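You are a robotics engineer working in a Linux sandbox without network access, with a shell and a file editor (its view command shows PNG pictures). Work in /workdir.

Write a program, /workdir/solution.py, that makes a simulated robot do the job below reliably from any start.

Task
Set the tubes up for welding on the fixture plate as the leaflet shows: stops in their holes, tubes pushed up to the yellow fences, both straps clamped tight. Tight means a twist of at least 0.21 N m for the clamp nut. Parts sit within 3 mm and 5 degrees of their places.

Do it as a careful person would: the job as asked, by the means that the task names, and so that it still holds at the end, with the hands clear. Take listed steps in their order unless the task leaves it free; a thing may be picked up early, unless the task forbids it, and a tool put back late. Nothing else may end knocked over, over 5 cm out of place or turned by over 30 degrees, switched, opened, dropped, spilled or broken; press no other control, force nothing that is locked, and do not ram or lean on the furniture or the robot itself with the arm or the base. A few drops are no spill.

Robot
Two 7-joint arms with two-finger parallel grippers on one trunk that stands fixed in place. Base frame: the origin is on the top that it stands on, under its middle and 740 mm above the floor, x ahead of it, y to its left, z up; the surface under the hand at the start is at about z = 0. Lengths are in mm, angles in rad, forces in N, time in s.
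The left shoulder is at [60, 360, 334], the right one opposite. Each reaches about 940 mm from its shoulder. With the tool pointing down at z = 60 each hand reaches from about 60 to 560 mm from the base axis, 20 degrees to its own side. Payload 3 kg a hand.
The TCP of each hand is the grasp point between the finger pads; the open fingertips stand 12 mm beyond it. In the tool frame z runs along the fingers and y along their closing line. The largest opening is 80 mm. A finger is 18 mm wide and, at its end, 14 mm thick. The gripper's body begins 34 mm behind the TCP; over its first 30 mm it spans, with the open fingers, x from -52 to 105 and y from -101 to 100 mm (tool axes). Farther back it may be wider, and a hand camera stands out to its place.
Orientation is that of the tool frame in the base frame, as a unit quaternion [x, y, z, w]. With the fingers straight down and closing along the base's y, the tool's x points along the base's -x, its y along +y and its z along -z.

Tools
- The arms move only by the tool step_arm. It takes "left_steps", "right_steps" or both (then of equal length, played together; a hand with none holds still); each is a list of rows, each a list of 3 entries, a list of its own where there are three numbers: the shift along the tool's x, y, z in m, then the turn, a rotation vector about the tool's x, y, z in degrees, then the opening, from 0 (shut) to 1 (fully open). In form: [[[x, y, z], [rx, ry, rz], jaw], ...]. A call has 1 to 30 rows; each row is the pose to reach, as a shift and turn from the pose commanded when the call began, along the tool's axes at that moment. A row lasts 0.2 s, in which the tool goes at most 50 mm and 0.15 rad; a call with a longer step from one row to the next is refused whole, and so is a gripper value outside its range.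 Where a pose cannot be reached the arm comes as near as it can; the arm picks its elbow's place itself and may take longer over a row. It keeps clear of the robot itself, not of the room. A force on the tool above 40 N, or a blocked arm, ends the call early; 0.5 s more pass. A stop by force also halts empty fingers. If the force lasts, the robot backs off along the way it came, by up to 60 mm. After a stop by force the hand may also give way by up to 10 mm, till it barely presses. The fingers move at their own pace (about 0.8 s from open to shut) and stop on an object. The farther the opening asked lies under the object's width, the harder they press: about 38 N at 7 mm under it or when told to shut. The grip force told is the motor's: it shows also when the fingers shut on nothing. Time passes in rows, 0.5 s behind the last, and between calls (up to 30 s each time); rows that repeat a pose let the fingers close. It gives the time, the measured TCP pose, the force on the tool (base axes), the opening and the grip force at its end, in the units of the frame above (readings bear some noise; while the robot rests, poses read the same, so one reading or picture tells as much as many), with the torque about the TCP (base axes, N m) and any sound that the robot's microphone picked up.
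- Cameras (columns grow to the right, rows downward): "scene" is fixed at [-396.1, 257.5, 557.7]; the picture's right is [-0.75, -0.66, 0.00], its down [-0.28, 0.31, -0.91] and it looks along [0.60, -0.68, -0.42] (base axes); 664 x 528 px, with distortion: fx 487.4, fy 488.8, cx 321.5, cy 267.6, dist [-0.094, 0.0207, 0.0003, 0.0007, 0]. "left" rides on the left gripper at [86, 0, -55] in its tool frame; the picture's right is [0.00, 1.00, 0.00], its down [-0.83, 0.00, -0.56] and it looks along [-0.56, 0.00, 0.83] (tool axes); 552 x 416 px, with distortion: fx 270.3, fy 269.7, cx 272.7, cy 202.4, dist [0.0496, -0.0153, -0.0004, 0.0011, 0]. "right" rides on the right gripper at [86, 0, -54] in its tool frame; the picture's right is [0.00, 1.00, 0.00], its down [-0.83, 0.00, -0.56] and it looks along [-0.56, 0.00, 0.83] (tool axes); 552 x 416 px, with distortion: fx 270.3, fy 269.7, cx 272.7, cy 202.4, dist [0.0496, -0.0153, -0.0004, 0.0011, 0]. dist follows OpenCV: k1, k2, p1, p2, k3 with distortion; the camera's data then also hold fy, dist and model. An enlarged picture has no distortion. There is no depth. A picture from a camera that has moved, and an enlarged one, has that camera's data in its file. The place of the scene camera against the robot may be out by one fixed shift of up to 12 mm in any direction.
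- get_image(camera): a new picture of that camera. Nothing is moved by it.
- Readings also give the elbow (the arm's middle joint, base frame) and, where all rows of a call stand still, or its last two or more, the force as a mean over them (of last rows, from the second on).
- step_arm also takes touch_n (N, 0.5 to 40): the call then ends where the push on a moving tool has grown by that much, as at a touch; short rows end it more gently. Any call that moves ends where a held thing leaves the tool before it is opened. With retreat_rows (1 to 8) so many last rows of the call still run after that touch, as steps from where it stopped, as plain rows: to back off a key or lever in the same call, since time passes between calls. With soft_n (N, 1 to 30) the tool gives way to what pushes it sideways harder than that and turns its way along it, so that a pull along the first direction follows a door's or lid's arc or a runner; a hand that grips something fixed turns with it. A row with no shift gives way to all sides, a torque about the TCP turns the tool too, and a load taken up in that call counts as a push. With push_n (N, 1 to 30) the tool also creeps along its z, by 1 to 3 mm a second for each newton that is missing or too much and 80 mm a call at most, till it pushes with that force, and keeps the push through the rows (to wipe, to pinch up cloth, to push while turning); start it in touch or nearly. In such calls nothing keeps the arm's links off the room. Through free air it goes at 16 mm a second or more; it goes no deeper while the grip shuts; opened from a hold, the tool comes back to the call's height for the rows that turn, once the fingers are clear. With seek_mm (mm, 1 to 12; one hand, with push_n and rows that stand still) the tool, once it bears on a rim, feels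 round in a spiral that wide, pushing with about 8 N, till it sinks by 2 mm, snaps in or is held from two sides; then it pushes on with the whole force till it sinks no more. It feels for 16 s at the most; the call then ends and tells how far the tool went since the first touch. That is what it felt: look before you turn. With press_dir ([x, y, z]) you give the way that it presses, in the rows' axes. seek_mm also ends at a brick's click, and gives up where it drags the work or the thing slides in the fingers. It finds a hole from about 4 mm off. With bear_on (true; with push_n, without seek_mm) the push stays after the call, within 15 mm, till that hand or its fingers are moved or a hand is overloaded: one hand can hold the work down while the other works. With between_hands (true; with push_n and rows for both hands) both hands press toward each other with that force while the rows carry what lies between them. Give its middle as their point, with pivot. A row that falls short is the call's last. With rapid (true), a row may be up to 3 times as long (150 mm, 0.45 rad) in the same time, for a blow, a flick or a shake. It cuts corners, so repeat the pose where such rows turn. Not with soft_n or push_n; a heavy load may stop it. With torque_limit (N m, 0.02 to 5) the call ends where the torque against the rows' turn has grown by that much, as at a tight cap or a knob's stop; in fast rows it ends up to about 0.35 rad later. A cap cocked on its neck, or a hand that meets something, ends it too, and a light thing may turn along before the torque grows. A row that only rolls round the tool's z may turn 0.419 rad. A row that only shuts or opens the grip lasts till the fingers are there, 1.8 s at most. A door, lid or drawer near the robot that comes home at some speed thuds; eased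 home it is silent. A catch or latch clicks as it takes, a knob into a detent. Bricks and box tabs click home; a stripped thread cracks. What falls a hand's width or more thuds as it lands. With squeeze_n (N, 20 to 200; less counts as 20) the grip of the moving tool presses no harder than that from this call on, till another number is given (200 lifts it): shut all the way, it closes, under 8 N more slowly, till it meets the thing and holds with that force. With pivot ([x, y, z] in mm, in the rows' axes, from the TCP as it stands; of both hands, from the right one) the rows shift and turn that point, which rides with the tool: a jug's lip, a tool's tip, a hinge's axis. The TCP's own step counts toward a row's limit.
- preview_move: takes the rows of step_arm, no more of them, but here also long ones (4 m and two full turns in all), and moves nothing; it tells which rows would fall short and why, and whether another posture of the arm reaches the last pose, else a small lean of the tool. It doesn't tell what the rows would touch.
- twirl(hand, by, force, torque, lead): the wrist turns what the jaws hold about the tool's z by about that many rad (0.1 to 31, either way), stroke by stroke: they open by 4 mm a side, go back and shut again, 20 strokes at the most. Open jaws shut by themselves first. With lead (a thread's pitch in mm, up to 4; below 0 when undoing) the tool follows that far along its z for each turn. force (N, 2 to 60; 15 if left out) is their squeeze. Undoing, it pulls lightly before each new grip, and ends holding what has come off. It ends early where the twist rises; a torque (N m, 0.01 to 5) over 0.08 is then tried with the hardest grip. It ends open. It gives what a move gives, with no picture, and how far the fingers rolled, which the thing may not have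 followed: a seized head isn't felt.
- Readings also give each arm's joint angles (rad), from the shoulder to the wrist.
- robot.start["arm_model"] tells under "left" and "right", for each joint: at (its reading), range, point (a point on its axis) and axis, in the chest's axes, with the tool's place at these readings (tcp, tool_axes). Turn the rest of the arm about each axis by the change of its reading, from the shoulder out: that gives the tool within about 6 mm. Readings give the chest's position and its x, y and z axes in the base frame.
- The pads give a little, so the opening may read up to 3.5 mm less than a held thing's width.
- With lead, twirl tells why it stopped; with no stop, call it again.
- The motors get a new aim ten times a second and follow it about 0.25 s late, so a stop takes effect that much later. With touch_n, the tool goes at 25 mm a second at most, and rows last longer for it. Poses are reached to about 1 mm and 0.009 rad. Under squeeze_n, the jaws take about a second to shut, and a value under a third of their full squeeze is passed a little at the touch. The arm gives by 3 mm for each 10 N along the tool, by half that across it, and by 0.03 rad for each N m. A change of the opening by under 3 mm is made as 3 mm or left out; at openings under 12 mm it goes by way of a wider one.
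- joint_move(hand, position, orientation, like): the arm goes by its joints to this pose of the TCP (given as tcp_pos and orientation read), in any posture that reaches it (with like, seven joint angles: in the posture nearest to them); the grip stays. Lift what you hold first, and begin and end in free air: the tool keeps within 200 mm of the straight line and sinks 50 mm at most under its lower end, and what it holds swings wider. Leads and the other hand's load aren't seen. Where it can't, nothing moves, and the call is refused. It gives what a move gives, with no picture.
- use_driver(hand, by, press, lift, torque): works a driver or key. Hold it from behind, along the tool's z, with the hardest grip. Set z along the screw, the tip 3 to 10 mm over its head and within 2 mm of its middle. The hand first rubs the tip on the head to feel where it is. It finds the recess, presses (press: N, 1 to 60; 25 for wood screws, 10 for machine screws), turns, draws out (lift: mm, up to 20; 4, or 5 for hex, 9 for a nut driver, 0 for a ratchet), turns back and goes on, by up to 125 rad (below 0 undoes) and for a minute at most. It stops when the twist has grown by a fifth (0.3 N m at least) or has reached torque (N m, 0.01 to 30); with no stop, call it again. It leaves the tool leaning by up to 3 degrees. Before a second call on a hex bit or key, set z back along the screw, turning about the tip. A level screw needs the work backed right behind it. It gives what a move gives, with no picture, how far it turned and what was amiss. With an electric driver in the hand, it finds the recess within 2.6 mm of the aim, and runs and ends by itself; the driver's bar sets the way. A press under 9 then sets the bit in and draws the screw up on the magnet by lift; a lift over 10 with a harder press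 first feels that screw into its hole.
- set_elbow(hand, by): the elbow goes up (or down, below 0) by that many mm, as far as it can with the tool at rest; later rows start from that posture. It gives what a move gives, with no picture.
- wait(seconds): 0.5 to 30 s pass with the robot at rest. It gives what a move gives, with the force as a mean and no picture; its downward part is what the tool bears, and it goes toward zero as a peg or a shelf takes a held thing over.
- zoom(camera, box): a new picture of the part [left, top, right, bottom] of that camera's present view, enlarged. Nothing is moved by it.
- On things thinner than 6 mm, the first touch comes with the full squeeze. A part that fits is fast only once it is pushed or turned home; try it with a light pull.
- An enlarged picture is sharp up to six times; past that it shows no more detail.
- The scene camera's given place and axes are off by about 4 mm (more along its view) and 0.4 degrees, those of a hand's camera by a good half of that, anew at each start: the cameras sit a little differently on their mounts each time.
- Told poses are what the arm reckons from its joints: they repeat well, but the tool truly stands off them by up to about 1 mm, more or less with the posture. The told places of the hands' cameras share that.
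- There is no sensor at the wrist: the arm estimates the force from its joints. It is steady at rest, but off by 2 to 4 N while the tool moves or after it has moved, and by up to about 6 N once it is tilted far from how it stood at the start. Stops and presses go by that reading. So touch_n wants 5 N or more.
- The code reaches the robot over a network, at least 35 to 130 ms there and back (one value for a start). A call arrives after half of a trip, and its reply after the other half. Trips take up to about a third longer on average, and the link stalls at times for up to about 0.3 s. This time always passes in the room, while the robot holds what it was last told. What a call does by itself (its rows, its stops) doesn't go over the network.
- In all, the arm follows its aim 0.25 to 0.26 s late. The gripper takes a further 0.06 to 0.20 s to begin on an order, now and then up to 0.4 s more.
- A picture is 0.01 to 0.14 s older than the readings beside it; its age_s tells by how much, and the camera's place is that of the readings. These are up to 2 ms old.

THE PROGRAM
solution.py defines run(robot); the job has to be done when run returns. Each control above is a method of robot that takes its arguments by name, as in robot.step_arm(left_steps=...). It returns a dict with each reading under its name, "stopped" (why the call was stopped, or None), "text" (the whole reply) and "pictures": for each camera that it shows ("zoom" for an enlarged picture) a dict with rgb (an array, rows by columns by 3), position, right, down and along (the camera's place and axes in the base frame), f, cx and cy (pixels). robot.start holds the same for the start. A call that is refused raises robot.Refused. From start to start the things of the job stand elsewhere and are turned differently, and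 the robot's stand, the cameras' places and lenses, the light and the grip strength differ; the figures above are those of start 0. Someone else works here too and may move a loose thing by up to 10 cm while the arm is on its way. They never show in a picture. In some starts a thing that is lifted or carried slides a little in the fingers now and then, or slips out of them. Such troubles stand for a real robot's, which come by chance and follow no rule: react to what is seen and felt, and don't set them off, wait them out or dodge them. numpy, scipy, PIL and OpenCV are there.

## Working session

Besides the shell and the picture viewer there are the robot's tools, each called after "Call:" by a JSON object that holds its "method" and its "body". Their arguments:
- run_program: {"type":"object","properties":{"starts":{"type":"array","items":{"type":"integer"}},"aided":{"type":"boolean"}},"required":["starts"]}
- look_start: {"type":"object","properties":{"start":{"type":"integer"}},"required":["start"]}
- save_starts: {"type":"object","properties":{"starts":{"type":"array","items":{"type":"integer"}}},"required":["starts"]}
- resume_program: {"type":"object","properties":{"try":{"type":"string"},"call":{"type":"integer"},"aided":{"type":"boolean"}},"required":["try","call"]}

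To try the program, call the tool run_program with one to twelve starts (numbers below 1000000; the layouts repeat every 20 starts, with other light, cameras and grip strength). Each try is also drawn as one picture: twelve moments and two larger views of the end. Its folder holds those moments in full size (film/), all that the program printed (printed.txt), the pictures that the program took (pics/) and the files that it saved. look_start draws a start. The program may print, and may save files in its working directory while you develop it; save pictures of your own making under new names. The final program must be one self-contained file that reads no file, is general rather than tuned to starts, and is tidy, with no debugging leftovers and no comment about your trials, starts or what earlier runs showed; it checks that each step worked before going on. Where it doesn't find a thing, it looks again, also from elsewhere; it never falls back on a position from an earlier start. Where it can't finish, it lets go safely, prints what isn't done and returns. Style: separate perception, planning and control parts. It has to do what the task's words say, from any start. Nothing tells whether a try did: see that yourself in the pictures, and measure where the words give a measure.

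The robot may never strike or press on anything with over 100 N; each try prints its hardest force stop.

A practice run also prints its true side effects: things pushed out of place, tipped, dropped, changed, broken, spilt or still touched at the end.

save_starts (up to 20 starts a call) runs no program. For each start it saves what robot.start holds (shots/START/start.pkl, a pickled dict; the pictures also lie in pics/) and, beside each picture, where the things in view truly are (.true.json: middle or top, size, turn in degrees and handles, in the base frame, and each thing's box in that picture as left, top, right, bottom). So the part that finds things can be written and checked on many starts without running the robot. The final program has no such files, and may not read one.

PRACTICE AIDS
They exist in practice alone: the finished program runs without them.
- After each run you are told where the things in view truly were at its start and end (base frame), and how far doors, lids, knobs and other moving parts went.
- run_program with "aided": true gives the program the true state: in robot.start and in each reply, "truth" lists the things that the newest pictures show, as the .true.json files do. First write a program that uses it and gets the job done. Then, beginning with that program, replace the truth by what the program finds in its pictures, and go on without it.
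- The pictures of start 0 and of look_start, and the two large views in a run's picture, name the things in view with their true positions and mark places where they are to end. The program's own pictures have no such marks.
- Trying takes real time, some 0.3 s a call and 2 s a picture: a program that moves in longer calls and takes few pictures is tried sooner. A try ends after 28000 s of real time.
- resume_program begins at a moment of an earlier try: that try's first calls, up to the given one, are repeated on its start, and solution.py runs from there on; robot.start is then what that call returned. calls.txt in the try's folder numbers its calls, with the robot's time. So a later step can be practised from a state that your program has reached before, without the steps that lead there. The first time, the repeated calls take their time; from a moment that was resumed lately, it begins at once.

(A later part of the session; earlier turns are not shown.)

```bash
cd /workdir && cat src/60_control.py src/62_hand.py src/70_lookout.py
```

```text
# ======================================================================================
# Control
# ======================================================================================

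ROW_TURN = 0.13
MAX_ROWS = 30
TOUCH, FIRM_TOUCH = 8.0, 13.0


class Arm:
    """One arm: keeps its latest readings and turns wanted poses into calls."""

    def __init__(self, robot, side):
        self.robot, self.side = robot, side
        self.read(robot.start)
        self.commanded = self.pose
        self.jaw = min(self.opening / FULL_OPENING, 1.0)

    def read(self, reply):
        name = self.side + "_"
        self.reply = reply
        self.pose = Pose(reply[name + "tcp_pos"],
                         Rotation.from_quat(reply[name + "orientation"]).as_matrix())
        self.joints = np.array(reply[name + "joint angles"], float)
        self.opening = float(reply[name + "gripper_width"])
        self.force = np.array(reply.get(name + "mean force", reply[name + "contact_force"]), float)
        self.torque = np.array(reply[name + "torque"], float)

    def rows(self, targets, step):
        """Rows that lead from the commanded pose through the targets in straight lines."""
        rows, last = [], self.commanded
        for target in targets:
            twist = last.twist_to(target)
            count = int(max(np.linalg.norm(twist[:3]) / step,
                            np.linalg.norm(twist[3:]) / ROW_TURN)) + 1
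            rows += [last.nudged(twist * (k + 1) / count) for k in range(count)]
            last = target
        return rows

    def encode(self, poses):
        twists = [self.commanded.twist_to(pose) for pose in poses]
        return {self.side + "_steps": [[(t[:3] / 1000).tolist(), np.degrees(t[3:]).tolist(),
                                        self.jaw] for t in twists]}

    def play(self, poses, **options):
        """Runs the rows; False if they were stopped or fell short."""
        for begin in range(0, len(poses), MAX_ROWS):
            part = poses[begin:begin + MAX_ROWS]
            self.read(self.robot.step_arm(**self.encode(part), **options))
            if self.reply["stopped"] or "out of reach" in self.reply["text"]:
                self.commanded = self.pose
                return False
            self.commanded = self.pose if "push_n" in options else part[-1]
        return True

    def move(self, *targets, step=20.0, rest=0, **options):
        """Moves in straight lines, by at most step mm a row, and rests for some rows."""
        rows = self.rows(targets, step)
        return self.play(rows + rows[-1:] * rest, **options)

    def reaches(self, *targets):
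        """Asks the controller whether it could move through the targets."""
        rows = self.rows(targets, 12.0)
        rows = [rows[int(k)] for k in np.linspace(0, len(rows) - 1, min(len(rows), MAX_ROWS))]
        return "fall short" not in self.robot.preview_move(**self.encode(rows))["text"]

    def set_opening(self, opening, **options):
        self.jaw = float(np.clip(opening / FULL_OPENING, 0, 1))
        self.play([self.commanded] * 2, **options)

    def swing_to(self, joints, halvings=4):
        """Goes to a posture by its joints, in shorter legs if a long one is refused.

        False if it is refused even so, or stopped.
        """
        tool = Postures(joints).tool()
        try:
            self.read(self.robot.joint_move(
                hand=self.side, position=tool.p.tolist(),
                orientation=Rotation.from_matrix(tool.R).as_quat().tolist(), like=joints.tolist()))
        except self.robot.Refused:
            return halvings > 0 and all(self.swing_to(posture, halvings - 1)
                                        for posture in ((self.joints + joints) / 2, joints))
        self.commanded = self.pose if self.reply["stopped"] else tool
        return not self.reply["stopped"]


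class Hand(Arm):
    """The working arm, which moves among things, grips them and carries a camera."""

    def __init__(self, robot):
        super().__init__(robot, "right")
        self.mount = np.zeros(6)     # how the camera truly sits, against how it is told to
        self.wood = None
        self.held = None             # a part, with its pose in the tool's frame
        self.way_out = []            # poses that lead back into free air

    def view_of(self, picture):
        if self.wood is None:
            self.wood = wood_chroma(picture)
        return View(picture, self.pose, self.opening, self.wood, self.mount)

    def look(self):
        return self.view_of(self.robot.get_image(camera=self.side)["pictures"][self.side])

    @property
    def load(self):
        return self.held.balls if self.held else NO_LOAD

    def check_hold(self):
        if self.held and self.opening < self.held.kind.width - 6:
            kind, self.held = self.held.kind, None
            raise Trouble(f"the {kind.name} is not in the fingers")

    def travel(self, station, solids):
        """Goes through free air to the first pose of a station."""
        self.withdraw()
        if not self.held and abs(self.opening - station.opening) > 1.0:
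            self.set_opening(station.opening)
        costs = station.costs + 0.5 * joint_distance(station.postures, self.joints)
        for _ in range(3):
            goal = station.postures[costs.argmin()]
            path = PathFinder(solids, self.opening, self.load, self.joints, goal).find()
            arrived = path and all(self.swing_to(joints) for joints in path)
            self.check_hold()
            if arrived:
                return
            if self.reply["stopped"]:
                raise Trouble(f"the arm was stopped on its way: {self.reply['stopped']}")
            costs = costs + 3.0 * (joint_distance(station.postures, goal) < 0.5)
        raise Misfit("there is no free path for the arm")

    def sink(self, *targets, step, insist):
        """Goes down through the targets till it touches; if it insists, it tries once more."""
        return self.move(*targets, step=step, rest=1, touch_n=TOUCH) or insist and self.move(
            *(pose for pose in targets[:-1] if pose.p[2] < self.pose.p[2] - 1), targets[-1],
            step=min(step, 3), rest=1, touch_n=FIRM_TOUCH)

    def descend(self, way, pause=4.0, insist=True):
        """Follows a way down, and tells by how much it ended above the last pose.

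        Shortly before the end it pauses, and corrects for how far it is off there.
        """
        self.way_out = way[-2::-1]
        if self.sink(*way[:-1], way[-1].shifted(pause * UP), step=5, insist=True):
            wanted = way[-1] @ self.pose.inverse() @ self.commanded
            self.sink(wanted.shifted(pause * UP), wanted, step=2.5, insist=insist)
        self.check_hold()
        return self.pose.p[2] - way[-1].p[2]

    def creep(self, goal, heading, lever):
        """Closes the last small gap to a pose, so that no point within the lever goes past it."""
        for _ in range(4):
            askew = abs(goal.R[2] @ goal.twist_to(self.pose)[3:])
            missing = (goal.p - self.pose.p) @ heading - lever * askew
            if 0.25 < missing < 3.5:
                self.move(self.commanded.shifted(min(0.75 * missing, 1.0) * heading), rest=1)

    def withdraw(self):
        """Goes back into free air the way it came."""
        way, self.way_out = self.way_out, []
        if way:
            sideways = (self.commanded.p - way[0].p) * (1, 1, 0)
            above = Pose(way[0].p + sideways, self.commanded.R)
            if not self.move(above, *way[1:], step=12):
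                self.check_hold()
                self.move(above, *way[1:], step=6)
            self.check_hold()

    def grasp(self, kind, pose):
        self.set_opening(0.0)
        self.held = Part(kind, pose)
        self.check_hold()

    def release(self, opening):
        """Lets go, and tells where the part was."""
        pose, self.held = self.pose @ self.held.pose, None
        self.set_opening(opening)
        return pose

    def bear_down(self, force, *targets, **options):
        """Presses straight down with a force, standing still or moving through the targets."""
        rows = self.rows(targets, 4.0) if targets else [self.commanded] * 3
        for begin in range(0, len(rows), MAX_ROWS):
            down = (self.commanded.R.T @ -UP).tolist()
            level = (self.commanded.p[2] - rows[begin].p[2]) * UP
            if not self.play([row.shifted(level) for row in rows[begin:begin + MAX_ROWS]],
                             push_n=force, press_dir=down, **options):
                return False
        return True

    def roll(self, centre, angle, pace, lead=0.0, **options):
        """Turns about the upright through a point, clockwise from above, by pace rad a row.

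        It goes down by the lead for each full turn, and tells how far it has turned.
        """
        if abs(angle) < 0.05:
            return 0.0
        start = Pose(centre, tool_axes(self.commanded.yaw + np.pi))
        turns, before = np.linspace(0, angle, int(abs(angle) / pace) + 2)[1:], self.pose.yaw
        rows = [start @ Pose(turn * lead / (2 * np.pi) * UP, rot_z(turn)) for turn in turns]
        self.play(rows + rows[-1:], **options)
        return wrap(before - self.pose.yaw - angle / 2) + angle / 2


def rest_left_arm(robot):
    arm = Arm(robot, "left")
    raised = arm.pose.shifted((LEFT_HAND_REST[2] - arm.pose.p[2]) * UP)
    if not arm.move(raised, Pose(LEFT_HAND_REST, arm.pose.R), step=45):
        raise Trouble("the left arm did not get out of the way")


# ======================================================================================
# The job: looking round
# ======================================================================================

ANYTHING_ON_THE_BENCH = block((-2000, 2000), (-2000, 2000), (0, TALLEST))
ANY_LOW_THING = block((-2000, 2000), (-2000, 2000), (0, 70))
SURVEY_SHIFTS = ((0, 0), (-50, 45), (25, 85), (-85, 0))
CALIBRATION_VIEWS = ((0, 30, 200), (-90, 30, 250), (180, 20, 230), (90, 0, 190), (0, 0, 190),
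                     (-90, 0, 190))      # yaw and pitch in degrees, distance


class Lookout:
    """Takes the hand camera round and keeps the scene up to date."""

    def __init__(self, hand, planner):
        self.hand, self.planner, self.scene = hand, planner, planner.scene

    def view(self, point, distance, yaws, pitches, solids):
        """A list of one view of the point, or of none if the camera cannot get there."""
        station = self.planner.viewing(np.array(point, float), distance, yaws, pitches, solids)
        if station is None:
            return []
        try:
            self.hand.travel(station, solids)
        except Misfit:
            return []
        return [self.hand.look()]

    def high_view(self, x, y, yaw, height=450):
        scene = self.scene
        solids = (scene.solids() + [ANY_LOW_THING] if scene.parts
                  else wall_solids(scene.bench) + [ANYTHING_ON_THE_BENCH])
        return self.view((x, y, 0), height, (yaw, yaw + 45, yaw - 45), (34, 22, 10), solids)

    def find_fixture(self):
        """Until the walls are seen, only the room that the arm takes up counts as free."""
        arm = Postures(self.hand.joints)
        x, y, _, radius = np.hstack([arm.link_balls(), arm.on_tool(COARSE_HAND_BALLS)])[0].T
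        self.scene.bench = np.array([(0, max(*(x + radius), 650)), (min(*(y - radius), -600), 0)])
        views = []
        for x, y in ((280, -400), (280, -250), (330, -470), (280, -50)):
            views += self.high_view(x, y, 0, 480)
            self.scene.plate = find_plate(views[-1:])
            if self.scene.plate:
                return views[-1:]
        raise Trouble("the fixture plate is not to be seen")

    def sweep(self, views, exploring=False, shift=(0, 0)):
        """Adds views from above that cover the job's share of the bench."""
        x, y, _ = self.scene.plate((-85, -110, 0))
        for stand in range(len(views), 6):
            if exploring:
                self.scene.bench = find_bench(views)
            (_, back), (right, _) = self.scene.bench
            stands = [(x, y, 0), (x, right + 190, 0), (x + 240, y, 180),
                      (back - 190, right + 170, 180), (back - 190, y + 400, 180),
                      (x - 40, y + 400, 0)]
            views += self.high_view(*(stands[stand] + np.r_[shift, 0]))
        return views

    def first_survey(self):
        """Finds the fixed things, calibrates the camera on the plate, then finds the parts."""
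        scene = self.scene
        views = self.sweep(self.find_fixture(), exploring=True)
        self.find_furniture(views)
        close = [view for yaw, pitch, distance in CALIBRATION_VIEWS for view in self.view(
            scene.plate((-30, -125, 0)), distance, yaw + np.array([0, 30, -30]),
            (pitch, pitch + 15), scene.furniture + [ANY_LOW_THING])]
        self.hand.mount, scene.plate = calibrate(views + close, scene.plate)
        self.find_furniture(views)
        self.take_stock(views)
        if not scene.is_complete:
            self.survey(1)

    def find_furniture(self, views):
        scene = self.scene
        scene.bench = find_bench(views)
        scene.furniture = fixture_solids(scene.plate) + wall_solids(scene.bench)
        scene.furniture += filter(None, [find_block(views, scene.plate)])
        scene.furniture += find_leaflets(views, scene.bench, scene.furniture + ROBOT_BASES)

    def take_stock(self, views):
        scene = self.scene
        scene.parts = [p for p in scene.parts if p.seat is not None] + find_parts(views, scene)
        for tube, seat in itertools.product(scene.loose(LONG_TUBE), SEATS[LONG_TUBE]):
            if not scene.seated(seat) and np.less(scene.off_seat(tube, seat), (60, 25, 0.15)).all():
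                tube.seat = seat
        scene.clutter = []
        scene.clutter = find_clutter(views, scene.bench, scene.solids()[1:] + ROBOT_BASES)
        scene.bare = find_bare_bench(views, scene)

    def survey(self, attempt=0):
        """Finds the parts anew, from further places as long as one is missing."""
        views = []
        for k in range(attempt, attempt + 2):
            views += self.sweep([], shift=SURVEY_SHIFTS[k % len(SURVEY_SHIFTS)])
            self.review_seats(views)
            self.take_stock(views)
            if self.scene.is_complete:
                return

    def review_seats(self, views):
        """Finds out which seats are taken; False if a part has left its seat."""
        scene, all_there = self.scene, True
        for kind, seat in ((kind, seat) for kind in KINDS for seat in SEATS[kind]):
            part = scene.seated(seat)
            if not part and kind in (LONG_TUBE, NUT):
                continue
            fit = settle(part or Part(kind, scene.plate @ seat, seat), views, scene.solids(part), 5.0)
            if fit.seen < 0.35:
                continue
            if part and fit.match < (0.3 if kind is NUT else 0.55):
                scene.unseat(part)
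                all_there = False
            elif part and not kind.is_round:
                if kind is LONG_TUBE and np.abs(fit.part.ends - part.ends).max() > 2.5:
                    scene.reopen(part)
                part.pose = fit.part.pose
            elif not part and fit.match > 0.78 and np.less(
                    scene.off_seat(fit.part, seat), (5, 5, 0.1)).all():
                scene.parts.append(fit.part)
        return all_there

    def check_fixture(self):
        """Looks the fixture over from close by, for parts that are not down in their seats."""
        scene = self.scene
        views = [view for y, yaw in ((-20, 0), (-110, 180), (-200, 0))
                 for view in self.view(scene.plate((-50, y, 25)), 230, yaw + np.array([0, 30, -30, 180]),
                                       (26, 14, 34), scene.solids())]
        for view in views:
            view.camera = view.camera.shifted(-plate_shift(view, scene))
        for part in scene.parts:
            fit = part.seat and part.kind is not NUT and len(views) > 1 and unseated(part, views, scene)
            if fit:
                part.pose = fit.part.pose
                scene.unseat(part)
                raise Misfit(f"{part} is not down in its place")
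        if not self.review_seats(views):
            raise Trouble("a part has left its place")

    def remeasure(self, part):
        """Corrects the poses of a part under the hand and of its neighbours."""
        views = [self.hand.look()]
        for other in sorted(self.scene.loose(), key=lambda p: p is part):
            if other is not part and clearance(part.balls[None], other.solids)[0] < 50:
                fit = fit_part(other, views, self.scene.solids(other), ON_A_LEVEL, 4.0)
                if fit.match > 0.8 and fit.seen > 0.6:
                    other.pose = fit.part.pose
        fit = settle(part, views, self.scene.solids(part))
        if fit.match < (0.25 if part.seat else 0.45 if part.kind is STOP else 0.6) or fit.seen < 0.15:
            raise Trouble(f"{part} is no longer there")
        part.pose = fit.part.pose

    def measure_held(self, exactly):
        """Corrects the held part's pose in the hand, and returns the view."""
        hand = self.hand
        part = Part(hand.held.kind, hand.pose @ hand.held.pose)
        views = [hand.look()]
        fit = fit_held(part, views)
        if fit.match > (0.4 if part.kind is STOP else 0.5):
            hand.held.pose = hand.pose.inverse() @ fit.part.pose
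        elif exactly:
            raise Trouble(f"the {part.kind.name} sits askew in the fingers")
        return views[0]

    def inspect(self, part):
        """Measures a part on the fixture from above."""
        solids, along = self.scene.solids(), np.degrees(part.pose.yaw)
        views = self.view(part.pose.p, 130 + part.kind.size[0] / 2.5,
                          along + np.array([90, -90, 60, -60, 120, -120, 0, 180]), (26, 14, 34), solids)
        if not views:
            raise Trouble(f"{part} cannot be looked at")
        fit = settle(part, views, self.scene.solids(part))
        if fit.match < 0.6:
            raise Trouble(f"{part} is not to be seen where it was put")
        part.pose = fit.part.pose.shifted(-plate_shift(views[0], self.scene))
```

```bash
cd /workdir && cat src/00_head.py src/10_geometry.py src/20_things.py
```

```text
"""Sets an end panel up for tack welding on the fixture plate, as the leaflet shows.

Parts: geometry, perception, planning, control and the job itself.
Lengths are in mm, angles in rad and forces in N unless a name says otherwise.
"""
import itertools
import re
from dataclasses import dataclass, field, replace
from functools import lru_cache

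import cv2
import numpy as np
from scipy.optimize import least_squares
from scipy.sparse.csgraph import dijkstra
from scipy.spatial.transform import Rotation


# ======================================================================================
# Geometry
# ======================================================================================

UP = np.array([0.0, 0.0, 1.0])


class Trouble(Exception):
    """A step did not work out; the caller may try it another way."""


class Misfit(Trouble):
    """A plan does not fit, though all things are where they are known to be."""


def first(results):
    """The first result that is something, or None."""
    return next(filter(None, results), None)


def unit(v):
    v = np.asarray(v, float)
    return v / np.linalg.norm(v, axis=-1, keepdims=True)


def turn_about(axis, angle):
    """Rotation matrices about coordinate axis 0, 1 or 2; angle may be an array."""
    angle = np.asarray(angle, float)
    i, j = (axis + 1) % 3, (axis + 2) % 3
    m = np.zeros(angle.shape + (3, 3))
    m[..., axis, axis] = 1.0
    m[..., i, i] = m[..., j, j] = np.cos(angle)
    m[..., j, i] = np.sin(angle)
    m[..., i, j] = -m[..., j, i]
    return m


def rot_y(angle):
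    return turn_about(1, angle)


def rot_z(angle):
    return turn_about(2, angle)


def wrap(angle, period=2 * np.pi):
    return (angle + period / 2) % period - period / 2


class Pose:
    """A rigid placement: rotation matrix R and position p."""

    def __init__(self, p=(0.0, 0.0, 0.0), R=None):
        self.p = np.array(p, float)
        self.R = np.eye(3) if R is None else np.array(R, float)

    def __matmul__(self, other):
        return Pose(self.p + self.R @ other.p, self.R @ other.R)

    def __call__(self, points):
        return np.asarray(points, float) @ self.R.T + self.p

    def inverse(self):
        return Pose(-self.R.T @ self.p, self.R.T)

    def shifted(self, shift):
        return Pose(self.p + shift, self.R)

    def nudged(self, twist):
        """Moved by a shift and a rotation vector, both along its own axes."""
        return self @ Pose(twist[:3], Rotation.from_rotvec(twist[3:]).as_matrix())

    def twist_to(self, other):
        step = self.inverse() @ other
        return np.r_[step.p, Rotation.from_matrix(step.R).as_rotvec()]

    @property
    def yaw(self):
        return float(np.arctan2(self.R[1, 0], self.R[0, 0]))


def tool_axes(yaw, pitch=0.0):
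    """Fingers down. The hand camera faces along yaw; a positive pitch lifts its side."""
    return rot_z(yaw) @ np.diag([-1.0, 1.0, -1.0]) @ rot_y(pitch)


def corner_distance(a, b):
    """From the signed distances to two faces that meet at a right angle."""
    return np.sqrt(np.maximum(a, 0) ** 2 + np.maximum(b, 0) ** 2) + np.minimum(np.maximum(a, b), 0)


@dataclass(eq=False)
class Solid:
    """A box whose upright edges are rounded; fully rounded, it is a cylinder."""
    pose: Pose
    half: tuple
    rounding: float = 0.0

    def distance(self, points):
        d = np.abs((points - self.pose.p) @ self.pose.R) - self.half
        flat = corner_distance(d[..., 0] + self.rounding, d[..., 1] + self.rounding)
        return corner_distance(flat - self.rounding, d[..., 2])

    def bounds(self):
        reach = np.abs(self.pose.R) @ self.half
        return self.pose.p - reach, self.pose.p + reach


def block(x, y, z, frame=None):
    """The solid between the given limits along the axes of a frame."""
    limits = np.array([x, y, z], float)
    return Solid((frame or Pose()) @ Pose(limits.mean(1)), tuple(np.ptp(limits, axis=1) / 2))


def post(x, y, radius, z, frame=None):
    centre = Pose((x, y, (z[0] + z[1]) / 2))
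    return Solid((frame or Pose()) @ centre, (radius, radius, (z[1] - z[0]) / 2), radius)


def box_surface(x, y, z, spacing):
    """Points on the faces of a box."""
    lines = [np.linspace(a, b, int(np.ceil(abs(b - a) / spacing)) + 1) for a, b in (x, y, z)]
    points = np.stack(np.meshgrid(*lines, indexing="ij"), -1).reshape(-1, 3)
    on_face = (points == points.min(0)) | (points == points.max(0))
    return points[on_face.any(1)]


def beads(start, end, radius, count):
    """A row of balls as rows of x, y, z, radius."""
    return np.c_[np.linspace(start, end, count), np.full(count, radius)]


def as_balls(points, radius=0.0):
    return np.c_[points, np.full(len(points), radius)]



# ======================================================================================
# The things of the job, and the set-up that the leaflet shows
# ======================================================================================

@dataclass(frozen=True)
class Kind:
    """A sort of part. Its frame is in the middle of its body, x along a bar, z up."""
    name: str
    size: tuple
    colour: str
    count: int
    is_round: bool = False
    bore: float = 0.0

    @property
    def width(self):
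        return self.size[1]

    @property
    def half(self):
        return np.array(self.size) / 2

    @property
    def turns(self):
        """Turns about its z that leave it looking the same."""
        return [Pose(R=r) for r in rot_z(np.arange(0, 6.28, np.pi / (12 if self.is_round else 1)))]


STOP = Kind("stop", (24, 24, 23), "blue", 6, is_round=True)
LONG_TUBE = Kind("long tube", (275, 25, 25), "steel", 2)
SHORT_TUBE = Kind("short tube", (124, 25, 25), "steel", 3)
STRAP = Kind("strap", (170, 22, 12), "red", 2, bore=9.5)
NUT = Kind("nut", (30, 30, 12), "brass", 2, is_round=True, bore=8.6)
KINDS = (STOP, LONG_TUBE, SHORT_TUBE, STRAP, NUT)
PIN_RADIUS, PIN_LENGTH = 7.7, 11.5
STOP_PROFILES = ([(11.7, -11.5), (11.7, 8.5), (10, 11.5)], [(7.3, -23), (7.3, -11.5)])
NUT_PROFILE = [(14.8, -2), (14.8, 5.3), (14.2, 6)]       # of its knurled disc, above a hub

# The plate's frame is on its top, in the hole next to the corner of the fences.
PLATE_HEIGHT = 20.0
HOLE_PITCH = 50.0
FENCE = 38.0
STUDS = [(-50.0, 0.0), (-50.0, -150.0)]
STUD_HEIGHT = 48.0
HOLES = np.array([(x, y, 0.0) for x in -HOLE_PITCH * np.arange(4)
                  for y in -HOLE_PITCH * np.arange(6) if (x, y) not in STUDS])
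ACROSS = rot_z(np.pi / 2)
STOP_SEATS = [Pose((x, y, 11.5)) for x, y in
              ((-150, 0), (-150, -200), (-50, -50), (-50, -100), (-50, -200), (-50, -250))]
FAR_TUBE_SEAT = Pose((25.5, -99.5, 12.5), ACROSS)
NEAR_TUBE_SEAT = Pose((-123.5, -99.5, 12.5), ACROSS)
SHORT_TUBE_SEATS = [Pose((-49, y, 12.5)) for y in (25.5, -75, -225)]
STRAP_SEATS = [Pose((x, y, 31)) for x, y in STUDS]
NUT_SEATS = [Pose((x, y, 43)) for x, y in STUDS]
BACKED_UP = NEAR_TUBE_SEAT.shifted((-1.8, 0, 0))         # while the short tubes go in
SEATS = {STOP: STOP_SEATS, LONG_TUBE: [FAR_TUBE_SEAT, NEAR_TUBE_SEAT],
         SHORT_TUBE: SHORT_TUBE_SEATS, STRAP: STRAP_SEATS, NUT: NUT_SEATS}

LEAFLET_WIDTH, LEAFLET_LENGTH, LEAFLET_DEPTH, LEAFLET_LEAN = 420.0, 306.0, 193.0, np.radians(30)
BLOCK_HALF, BLOCK_HEIGHT = (48.0, 75.0), 18.0


@dataclass(eq=False)
class Part:
    kind: Kind
    pose: Pose
    seat: Pose = None        # its place on the fixture, once it is there
    done: set = field(default_factory=set)       # the steps that it has been through there

    def __str__(self):
        return f"the {self.kind.name} at ({self.pose.p[0]:.0f}, {self.pose.p[1]:.0f})"

    @property
    def is_upright(self):
        return self.pose.R[2, 2] > 0.9

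    @property
    def ends(self):
        return self.pose(np.outer((1, -1), self.kind.half * (1, 0, 0)))

    @property
    def bottom(self):
        return min(solid.bounds()[0][2] for solid in self.solids)

    def turned(self, axes):
        """The same part with other axes, resting on the same level."""
        other = Part(self.kind, Pose(self.pose.p, axes))
        return Part(self.kind, other.pose.shifted((self.bottom - other.bottom) * UP))

    @property
    def solids(self):
        half = self.kind.half
        body = Solid(self.pose, tuple(half), half[0] if self.kind.is_round else 0.0)
        if self.kind is not STOP:
            return [body]
        return [body, post(0, 0, PIN_RADIUS, (-half[2] - PIN_LENGTH, -half[2]), self.pose)]

    @property
    def balls(self):
        """Its shape as balls, for checks against solids."""
        x, y, z = self.kind.half
        if self.kind.is_round:
            local = beads((0, 0, 0), (0, 0, -z if self.kind is STOP else 0), x + 1, 2)
        else:
            local = as_balls(box_surface((-x, x), (-y, y), (-z, z), 13))
        return np.c_[self.pose(local[:, :3]), local[:, 3]]


def span(kind, grip):
    """A part's size between the jaws; a stop may be held end on."""
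    return kind.size[2] + PIN_LENGTH if abs(grip.R[2, 1]) > 0.7 else kind.width


def resting_height(kind):
    """Of a part's middle above what it stands on."""
    return kind.half[2] + (PIN_LENGTH if kind is STOP else 0)


def lying_axes(heading):
    """A stop on its side, its top end toward the heading."""
    return rot_z(heading) @ rot_y(np.pi / 2)


def fixture_solids(plate):
    outer = FENCE + 20
    return ([block((-178, 60), (-278, 60), (-PLATE_HEIGHT, 0), plate),
             block((FENCE, outer), (-260, outer), (0, 20), plate),
             block((-159, outer), (FENCE, outer), (0, 20), plate)]
            + [post(x, y, 4, (0, STUD_HEIGHT), plate) for x, y in STUDS]
            + [post(x, y, 6, (20, 21.5), plate) for x, y in
               ((48, 48), (48, -100), (48, -250), (-50, 48), (-150, 48))])


def leaflet_solids(foot, width=LEAFLET_WIDTH):
    """The leaning sheet and its stand; foot is the middle of its lower edge, x into it."""
    across = (-width / 2, width / 2)
    return [block((0, 130), across, (0, LEAFLET_LENGTH), foot @ Pose(R=rot_y(LEAFLET_LEAN))),
            block((0, LEAFLET_DEPTH), across, (0, 4), foot)]


def block_solid(middle):
    return block((-BLOCK_HALF[0], BLOCK_HALF[0]), (-BLOCK_HALF[1], BLOCK_HALF[1]),
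                 (0, BLOCK_HEIGHT), middle)


ROBOT_BASES = [s for y in (-360, 360) for s in (
    post(60, y, 76, (0, 330)), block((-100, 65), (y - 98, y + 98), (0, 140)))] + [
    post(0, 0, 30, (0, 1500)), post(0, 0, 56, (0, 75)), block((-130, 80), (-40, 40), (70, 110))]
TABLE = block((-2000, 2000), (-2000, 2000), (-100, 0))


@dataclass
class Scene:
    """What is known of the bench."""
    plate: Pose = None
    furniture: list = field(default_factory=list)
    clutter: list = field(default_factory=list)
    parts: list = field(default_factory=list)
    bench: tuple = None      # least and greatest x and y of the bench top
    bare: np.ndarray = None  # points of it round which nothing lies

    @property
    def floor(self):
        """The level of the bench top, as the hand camera has it."""
        return self.plate.p[2] - PLATE_HEIGHT

    def solids(self, without=None):
        return ([TABLE] + self.furniture + self.clutter
                + [s for part in self.parts if part is not without for s in part.solids])

    def loose(self, kind=None):
        return [part for part in self.parts if kind in (None, part.kind) and part.seat is None]

    def movable(self):
        """The parts that may be taken out of the way; under a strap all stay in their seats."""
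        return self.loose() if any(map(self.seated, STRAP_SEATS)) else self.parts

    @property
    def is_complete(self):
        return all(sum(part.kind is kind for part in self.parts) == kind.count for kind in KINDS)

    def without(self, parts):
        return replace(self, parts=[part for part in self.parts if part not in parts])

    def seated(self, seat):
        return first(part for part in self.parts if part.seat is seat)

    def reopen(self, part):
        """The steps for a part, and the pushes for the long tubes, are to be taken again."""
        for other in filter(None, (part, *map(self.seated, SEATS[LONG_TUBE]))):
            other.done.clear()

    def unseat(self, part):
        self.reopen(part)
        part.seat = None

    def is_on_plate(self, part):
        return fixture_solids(self.plate)[0].distance(part.pose.p * (1, 1, 0) + 10 * UP) < 0

    def off_seat(self, part, seat):
        """How far a part lies from a seat along and across it, and by how much it is turned."""
        place = self.plate @ seat
        along, across, _ = np.abs(place.inverse()(part.pose.p))
        return along, across, 0.0 if part.kind.is_round else abs(wrap(part.pose.yaw - place.yaw, np.pi))

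    def gaps_at_stops(self, tube):
        """How far the near tube has to go back at each of its two stops."""
        (x0, y0, _), (x1, y1, _) = self.plate.inverse()(tube.ends)
        return np.array([x0 + (x1 - x0) * (seat.p[1] - y0) / (y1 - y0) - BACKED_UP.p[0]
                         for seat in STOP_SEATS[:2]])
```

```bash
cd /workdir && cat src/30_views.py
```

```text
# ======================================================================================
# Perception: pictures and the outlines in them
# ======================================================================================

TUBE_CORNER = 0.6        # by which the rounding takes a tube's bright top in
SOFT_OUTLINE = 0.7       # over which the sheen on a stop blurs its outline
UNSEEN_ENDS = 0.6        # what the ends of a bar count for where they are not in view
GLARE = 0.8              # the contrast at which brightness tells an edge better than colour
FINGER_HULLS = [box_surface((-11, 11), (-1.5, 16), (-8, 14), 30),
                np.vstack([box_surface((-11, 11), (4, 16), (-6, 10), 30),
                           box_surface((-13, 13), (8, 30), (-36, -20), 30)])]


def log_chroma(rgb):
    level = np.log(rgb + 4.0)
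    return np.stack([level[..., 0] - level[..., 1], level[..., 2] - level[..., 1]], -1)


def wood_chroma(picture):
    """The bench's colour under the present light, against which other colours are told."""
    chroma = log_chroma(cv2.GaussianBlur(picture["rgb"].astype(np.float32), (0, 0), 1.5))
    chroma = chroma.reshape(-1, 2)
    warmth = chroma[:, 0] - chroma[:, 1]
    middle = np.median(chroma[warmth > np.percentile(warmth, 70)], 0)
    for _ in range(5):
        middle = np.median(chroma[np.linalg.norm(chroma - middle, axis=1) < 0.12], 0)
    return middle


def ramp(value, low, high):
    return np.clip((value - low) / (high - low), 0, 1).astype(np.float32)


class View:
    """A picture of the hand camera, with the camera's pose and maps of its colours."""

    def __init__(self, picture, tool, opening, wood, mount):
        axes = np.c_[picture["right"], picture["down"], picture["along"]]
        self.told = Pose(picture["position"], Rotation.from_matrix(axes).as_matrix())
        self.tool, self.camera = tool, self.told.nudged(mount)
        self.focal = np.array([picture["f"], picture.get("fy", picture["f"])])
        self.centre = np.array([picture["cx"], picture["cy"]])
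        self.distortion = np.array(picture.get("dist", np.zeros(5)), float)
        self.rgb = cv2.GaussianBlur(picture["rgb"].astype(np.float32), (0, 0), 0.8)
        self.light = cv2.GaussianBlur((picture["rgb"] / np.float32(255)) ** 2.2, (0, 0), 0.8)
        self.chroma = (log_chroma(self.rgb) - wood).astype(np.float32)
        red, blue = np.moveaxis(self.chroma, -1, 0)
        self.colours = {
            "blue": ramp(blue - red, 0.68, 0.95),
            "red": ramp(red, 0.3, 0.5),
            "brass": ramp(-blue, 0.14, 0.28) * ramp(-abs(red), -0.35, -0.25),
            "steel": ramp(blue - red, 0.2, 0.34) * ramp(red - blue, -0.9, -0.7),
            "wood": ramp(-abs(blue + 0.03), -0.2, -0.13) * ramp(-abs(red), -0.16, -0.09)}
        self.open = self.beside_fingers(opening)

    def beside_fingers(self, opening):
        mask = np.zeros(self.rgb.shape[:2], np.uint8)
        mask[2:-2, 2:-2] = 1
        for hull, side in itertools.product(FINGER_HULLS, (1, -1)):
            corners = self.project(self.tool((hull + (0, opening / 2, 0)) * (1, side, 1)))
            cv2.fillConvexPoly(mask, cv2.convexHull(corners.round().astype(np.int32)), 0)
        return mask.astype(np.float32)

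    @property
    def eye(self):
        return self.camera.p

    def project(self, points):
        local = (points - self.eye) @ self.camera.R
        xy = local[..., :2] / np.maximum(local[..., 2:], 0.05 * np.abs(local).sum(-1)[..., None])
        x, y = np.moveaxis(np.clip(xy, -1.3, 1.3), -1, 0)
        k1, k2, p1, p2, _ = self.distortion
        r2 = x * x + y * y
        bend = np.stack([2 * p1 * x * y + p2 * (r2 + 2 * x * x),
                         2 * p2 * x * y + p1 * (r2 + 2 * y * y)], -1)
        return (xy * (1 + k1 * r2 + k2 * r2 * r2)[..., None] + bend) * self.focal + self.centre

    def rays(self, pixels):
        """Directions through the pixels, in the camera's own axes."""
        xy = ((np.asarray(pixels, float) - self.centre) / self.focal).reshape(-1, 1, 2)
        xy = cv2.undistortPoints(xy, np.eye(3), self.distortion).reshape(-1, 2)
        return np.c_[xy, np.ones(len(xy))]

    def sample(self, points, *images):
        """The images' values at a two-dimensional array of points; zero outside the picture."""
        pixels = self.project(points).astype(np.float32)
        return [cv2.remap(image, pixels, None, cv2.INTER_LINEAR) for image in images]

    def pixel_size(self, points):
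        return np.linalg.norm(points - self.eye, axis=-1) / self.focal[0]

    def sees(self, points, solids):
        """Which points are in the picture, with neither fingers nor solids before them."""
        seen = self.sample(points[None], self.open)[0][0] > 0.99
        back = self.eye - points[seen]
        seen[seen] = free_run(points[seen], unit(back), solids) > np.linalg.norm(back, axis=1)
        return seen

    def clear_of(self, solids, floor=0.0):
        """The mask of the picture where it looks past fingers and solids down to a level."""
        rows, columns = self.open.shape
        pixels = np.stack(np.meshgrid(np.arange(1.5, columns, 4), np.arange(1.5, rows, 4)), -1)
        ways = unit(self.rays(pixels.reshape(-1, 2))) @ self.camera.R.T
        run = np.minimum(free_run(self.eye[None], ways, solids), 5000)
        clear = (self.eye[2] + run * ways[:, 2] < floor + 0.5).reshape(pixels.shape[:2])
        clear = cv2.resize(clear.astype(np.float32), (columns, rows))
        return cv2.erode((clear > 0.9) * self.open, np.ones((3, 3)))


def on_level(camera, rays, z):
    """Where the rays of a camera meet the level z."""
    rays = rays @ camera.R.T
    return camera.p + rays * ((z - camera.p[2]) / rays[:, 2:])


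def free_run(starts, directions, solids):
    """How far each ray runs before it meets one of the solids."""
    run = np.full(len(directions), np.inf)
    for solid in solids:
        half = np.array(solid.half)
        start, way = (starts - solid.pose.p) @ solid.pose.R, directions @ solid.pose.R + 1e-9
        a, b = (-half - start) / way, (half - start) / way
        enter, leave = np.maximum(np.minimum(a, b).max(1), 0.5), np.maximum(a, b).min(1)
        if solid.rounding:
            flat = (way[:, :2] ** 2).sum(1)
            nearest = np.clip(-(start[:, :2] * way[:, :2]).sum(1) / flat, enter, leave)
            miss = np.linalg.norm(start[:, :2] + nearest[:, None] * way[:, :2], axis=1)
            leave = np.where(miss < half[0], leave, -1)
        run = np.where(enter < leave, np.minimum(run, enter), run)
    return run


@dataclass
class Edges:
    """Points on edges, with the direction across each edge as the eye sees it."""
    points: np.ndarray
    across: np.ndarray       # away from the thing
    outer: np.ndarray        # whether the background lies beyond the edge

    def __getitem__(self, chosen):
        return Edges(self.points[chosen], self.across[chosen], self.outer[chosen])

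    @staticmethod
    def joined(pieces):
        return Edges(*(np.concatenate([getattr(piece, name) for piece in pieces])
                       for name in ("points", "across", "outer")))


def edge_piece(frame, eye, points, along, away, outer):
    """Edge points given in a frame, from the direction along the edge and one away from it."""
    across = unit(np.cross(along, points - frame.inverse()(eye)))
    across = across * np.sign((across * away).sum(-1, keepdims=True) + 1e-9)
    return Edges(frame(points), across @ frame.R.T, np.broadcast_to(outer, len(points)))


def circle(count):
    angles = np.arange(count) * 2 * np.pi / count
    return np.c_[np.cos(angles), np.sin(angles), np.zeros(count)]


def turned_edges(frame, eye, profile):
    """The outline of a convex turned shape and the rim of its top; profile lists (r, z) upward."""
    local, radial, pieces = frame.inverse()(eye), circle(28), []
    slopes = [(0, -1)] + [(b[1] - a[1], a[0] - b[0]) for a, b in zip(profile, profile[1:])] + [(0, 1)]
    normals = [unit(r * radial + z * UP) for r, z in slopes]
    for k, (radius, z) in enumerate(profile):
        points = radius * radial + z * UP
        below, above = (((local - points) * n).sum(1) > 0 for n in normals[k:k + 2])
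        outer = below != above
        away = np.where(outer[:, None], normals[k] + normals[k + 1], radial)
        piece = edge_piece(frame, eye, points, np.cross(UP, radial), away, outer)
        pieces.append(piece[outer | (above & (k == len(profile) - 1))])
    (radius, low), (_, high) = profile[:2]
    if np.hypot(*local[:2]) > radius:
        spread = np.arccos(radius / np.hypot(*local[:2]))
        for angle in np.arctan2(local[1], local[0]) + np.array([spread, -spread]):
            away = rot_z(angle)[:, 0]
            line = radius * away + np.outer(np.arange(low + 1.5, high - 1, 3), UP)
            pieces.append(edge_piece(frame, eye, line, UP, away, True))
    return Edges.joined(pieces)


def bar_edges(solid, eye):
    """The outline of a box."""
    half, local, axes, pieces = np.array(solid.half), solid.pose.inverse()(eye), np.eye(3), []
    for k, a, b in itertools.product(range(3), (1, -1), (1, -1)):
        i, j = (k + 1) % 3, (k + 2) % 3
        if (a * local[i] > half[i]) != (b * local[j] > half[j]):
            away = a * axes[i] + b * axes[j]
            spots = np.linspace(-1, 1, (int(half[0] / 3), 7, 3)[k]) * (half[k] - 2)
            pieces.append(edge_piece(solid.pose, eye, away * half + np.outer(spots, axes[k]),
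                                     axes[k], away, True))
    return Edges.joined(pieces)


def top_edges(solid, eye):
    """The edges of a tube's top; its sides mirror the bench and cannot be told from it."""
    (length, width, height), (x, y, _), pieces = solid.half, np.eye(3), []
    for side in (1, -1):
        line = np.outer(np.linspace(4 - length, length - 4, int(length / 3)), x)
        corner = (0, side * (width - TUBE_CORNER), height - TUBE_CORNER)
        pieces.append(edge_piece(solid.pose, eye, line + corner, x, side * y, True))
        line = np.outer(np.linspace(4 - width, width - 4, 7), y)
        pieces.append(edge_piece(solid.pose, eye, line + (side * length, 0, height), y, side * x,
                                 side * solid.pose.inverse()(eye)[0] < length))
    return Edges.joined(pieces)


def bore_edges(frame, eye, radius, count=16):
    """The rim of a hole round the frame's origin."""
    radial = circle(count)
    return edge_piece(frame, eye, radius * radial, np.cross(UP, radial), -radial, False)


def part_edges(part, eye):
    kind, solids = part.kind, part.solids
    if kind is STOP:
        pieces = []
        for profile, other in zip(STOP_PROFILES, solids[::-1]):
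            piece = turned_edges(part.pose, eye, profile)
            beyond = piece.points + 1.5 * piece.across
            way = unit(eye - beyond)
            hidden = np.isfinite(free_run(beyond - 60 * way, way, [other]))
            pieces.append(piece[~hidden | (~piece.outer & (other is solids[1]))])
    elif kind is NUT:
        pieces = [turned_edges(part.pose, eye, NUT_PROFILE)]
    else:
        pieces = [(bar_edges if kind is STRAP else top_edges)(solids[0], eye)]
    if kind.bore and part.is_upright:
        pieces.append(bore_edges(part.pose @ Pose(kind.half[2] * UP), eye, kind.bore / 2))
    return Edges.joined(pieces)


def find_edges(view, edges, colour, reach):
    """How far across from each expected edge the picture has one, and whether it has one."""
    pixel = np.maximum(view.pixel_size(edges.points), SOFT_OUTLINE * (colour == "blue"))
    count = int(np.clip(2 * reach / np.median(pixel), 5, 60))
    steps = np.arange(-count - 4, count + 5) / 2
    line = edges.points[:, None] + (pixel[:, None] * steps)[..., None] * edges.across[:, None]
    light, chroma, inside, free = view.sample(line, view.light, view.chroma,
                                              view.colours[colour or "steel"], view.open)
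    slope = np.linalg.norm(light[:, 5:-3] - light[:, 3:-5], axis=-1)
    contrast = slope / (light[:, 4:-4].mean(-1) + 0.02)
    fitting = in_view = (free[:, :-8] > 0.99) & (free[:, 8:] > 0.99)
    if colour:
        ends = 1 - (0.6 if colour == "steel" else 0.9) * inside[:, 8:] * edges.outer[:, None]
        fitting = fitting * inside[:, :-8] * ends
    if colour not in (None, "steel"):
        change = np.linalg.norm(chroma[:, 5:-3] - chroma[:, 3:-5], axis=-1)
        glaring = (contrast * inside[:, :-8]).max(1) > np.maximum(GLARE, 6 * change.max(1))
        fitting[glaring] = (in_view * inside[:, :-8])[glaring]
        by_colour = edges.outer & ~glaring
        slope[by_colour], contrast[by_colour] = change[by_colour], 2 * change[by_colour]
    peak = np.zeros(slope.shape, bool)
    peak[:, 1:-1] = (slope[:, 1:-1] >= slope[:, :-2]) & (slope[:, 1:-1] >= slope[:, 2:])
    strength = np.minimum(contrast, 0.7) * fitting * peak
    best = (strength * np.exp(-(steps[4:-4] * 2 / count) ** 2)).argmax(1).clip(1, 2 * count - 1)
    rows = np.arange(len(best))
    before, at, after = (slope[rows, best + d] for d in (-1, 0, 1))
    between_samples = np.clip((before - after) / (2 * (before - 2 * at + after) - 1e-9), -0.5, 0.5)
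    return (best - count + between_samples) / 2 * pixel, strength[rows, best] > 0.055


@dataclass
class Fit:
    part: Part
    match: float             # the share of the outline in view that the pictures bear out
    seen: float              # the share of the outline that is in view, in the best picture
    ends: float = UNSEEN_ENDS    # as match, for the edges that fix a bar along its length


def fit_part(part, views, solids, freedom, reach, axes=None):
    """Moves a part till its outline matches the views.

    freedom holds standard deviations for shifts and turns along the axes given.
    """
    axes, freedom = np.eye(3) if axes is None else axes, np.array(freedom, float)
    pose, moved = part.pose, np.zeros(6)
    solids = [s for s in solids if s.distance(pose.p) < 350]
    for share in (1, 1, 0.6, 0.35, 0.2, 0):
        rows, gaps, found, sizes, outer, seen = [], [], [], [], [], 0.0
        for view in views:
            edges = part_edges(Part(part.kind, pose), view.eye)
            pixel = view.pixel_size(edges.points)[:, None]
            visible = view.sees(edges.points + 2 * pixel * edges.across + 0.5 * UP, solids)
            visible &= view.sees(edges.points - 2 * pixel * edges.across, [])
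            seen = max(seen, visible[edges.outer].mean())
            if visible.sum() >= 4:
                edges = edges[visible]
                gap, is_there = find_edges(view, edges, part.kind.colour, reach * share)
                rows.append(np.c_[edges.across @ axes,
                                  np.cross(edges.points - pose.p, edges.across) @ axes])
                gaps, found = gaps + [gap], found + [is_there]
                sizes, outer = sizes + [pixel[visible, 0]], outer + [edges.outer]
        if not rows:
            return Fit(part, 0.0, seen)
        rows, gaps, found, sizes, outer = map(np.concatenate, (rows, gaps, found, sizes, outer))
        noise, step = 0.25 + 0.6 * sizes, np.zeros(6)
        for width in (noise + reach * share, noise + 0.4 * reach * share, noise + 0.2 * reach * share):
            weight = found / noise ** 2 / (1 + ((gaps - rows @ step) / width) ** 2) ** 2 / 4
            stiffness = rows.T @ (weight[:, None] * rows) + np.diag(1 / freedom ** 2)
            step = np.linalg.solve(stiffness, rows.T @ (weight * gaps) - moved / freedom ** 2)
        moved += step
        pose = Pose(pose.p + axes @ step[:3],
                    Rotation.from_rotvec(axes @ step[3:]).as_matrix() @ pose.R)
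    close = found & (np.abs(gaps - rows @ step) < np.maximum(2.2 * noise, 1.1))
    fit = Fit(Part(part.kind, pose, part.seat), close[outer].mean() if outer.any() else 0.0, seen)
    lengthwise = rows[:, :3] @ axes.T @ pose.R[:, 0]
    ends = [close[end].mean() for end in (lengthwise > 0.3, lengthwise < -0.3) if end.sum() > 3]
    if ends and not part.kind.is_round and (part.seat is None or part.kind is LONG_TUBE):
        fit.ends = (np.mean(ends) + min(ends)) / 2
        fit.match = min(fit.match, 0.3 + fit.ends)
    return fit


def fit_lengthwise(part, *arguments):
    """As fit_part; a bar whose sides are found, but not its ends, is tried further along."""
    fit = fit_part(part, *arguments)
    if fit.ends < 0.55 and fit.match >= 0.3 + fit.ends:
        for along in (10, -10, 20, -20, 31, -31, 42, -42):
            other = fit_part(replace(fit.part, pose=fit.part.pose @ Pose((along, 0, 0))), *arguments)
            if other.ends > 0.7 and other.match > fit.match + 0.1:
                return other
    return fit
```

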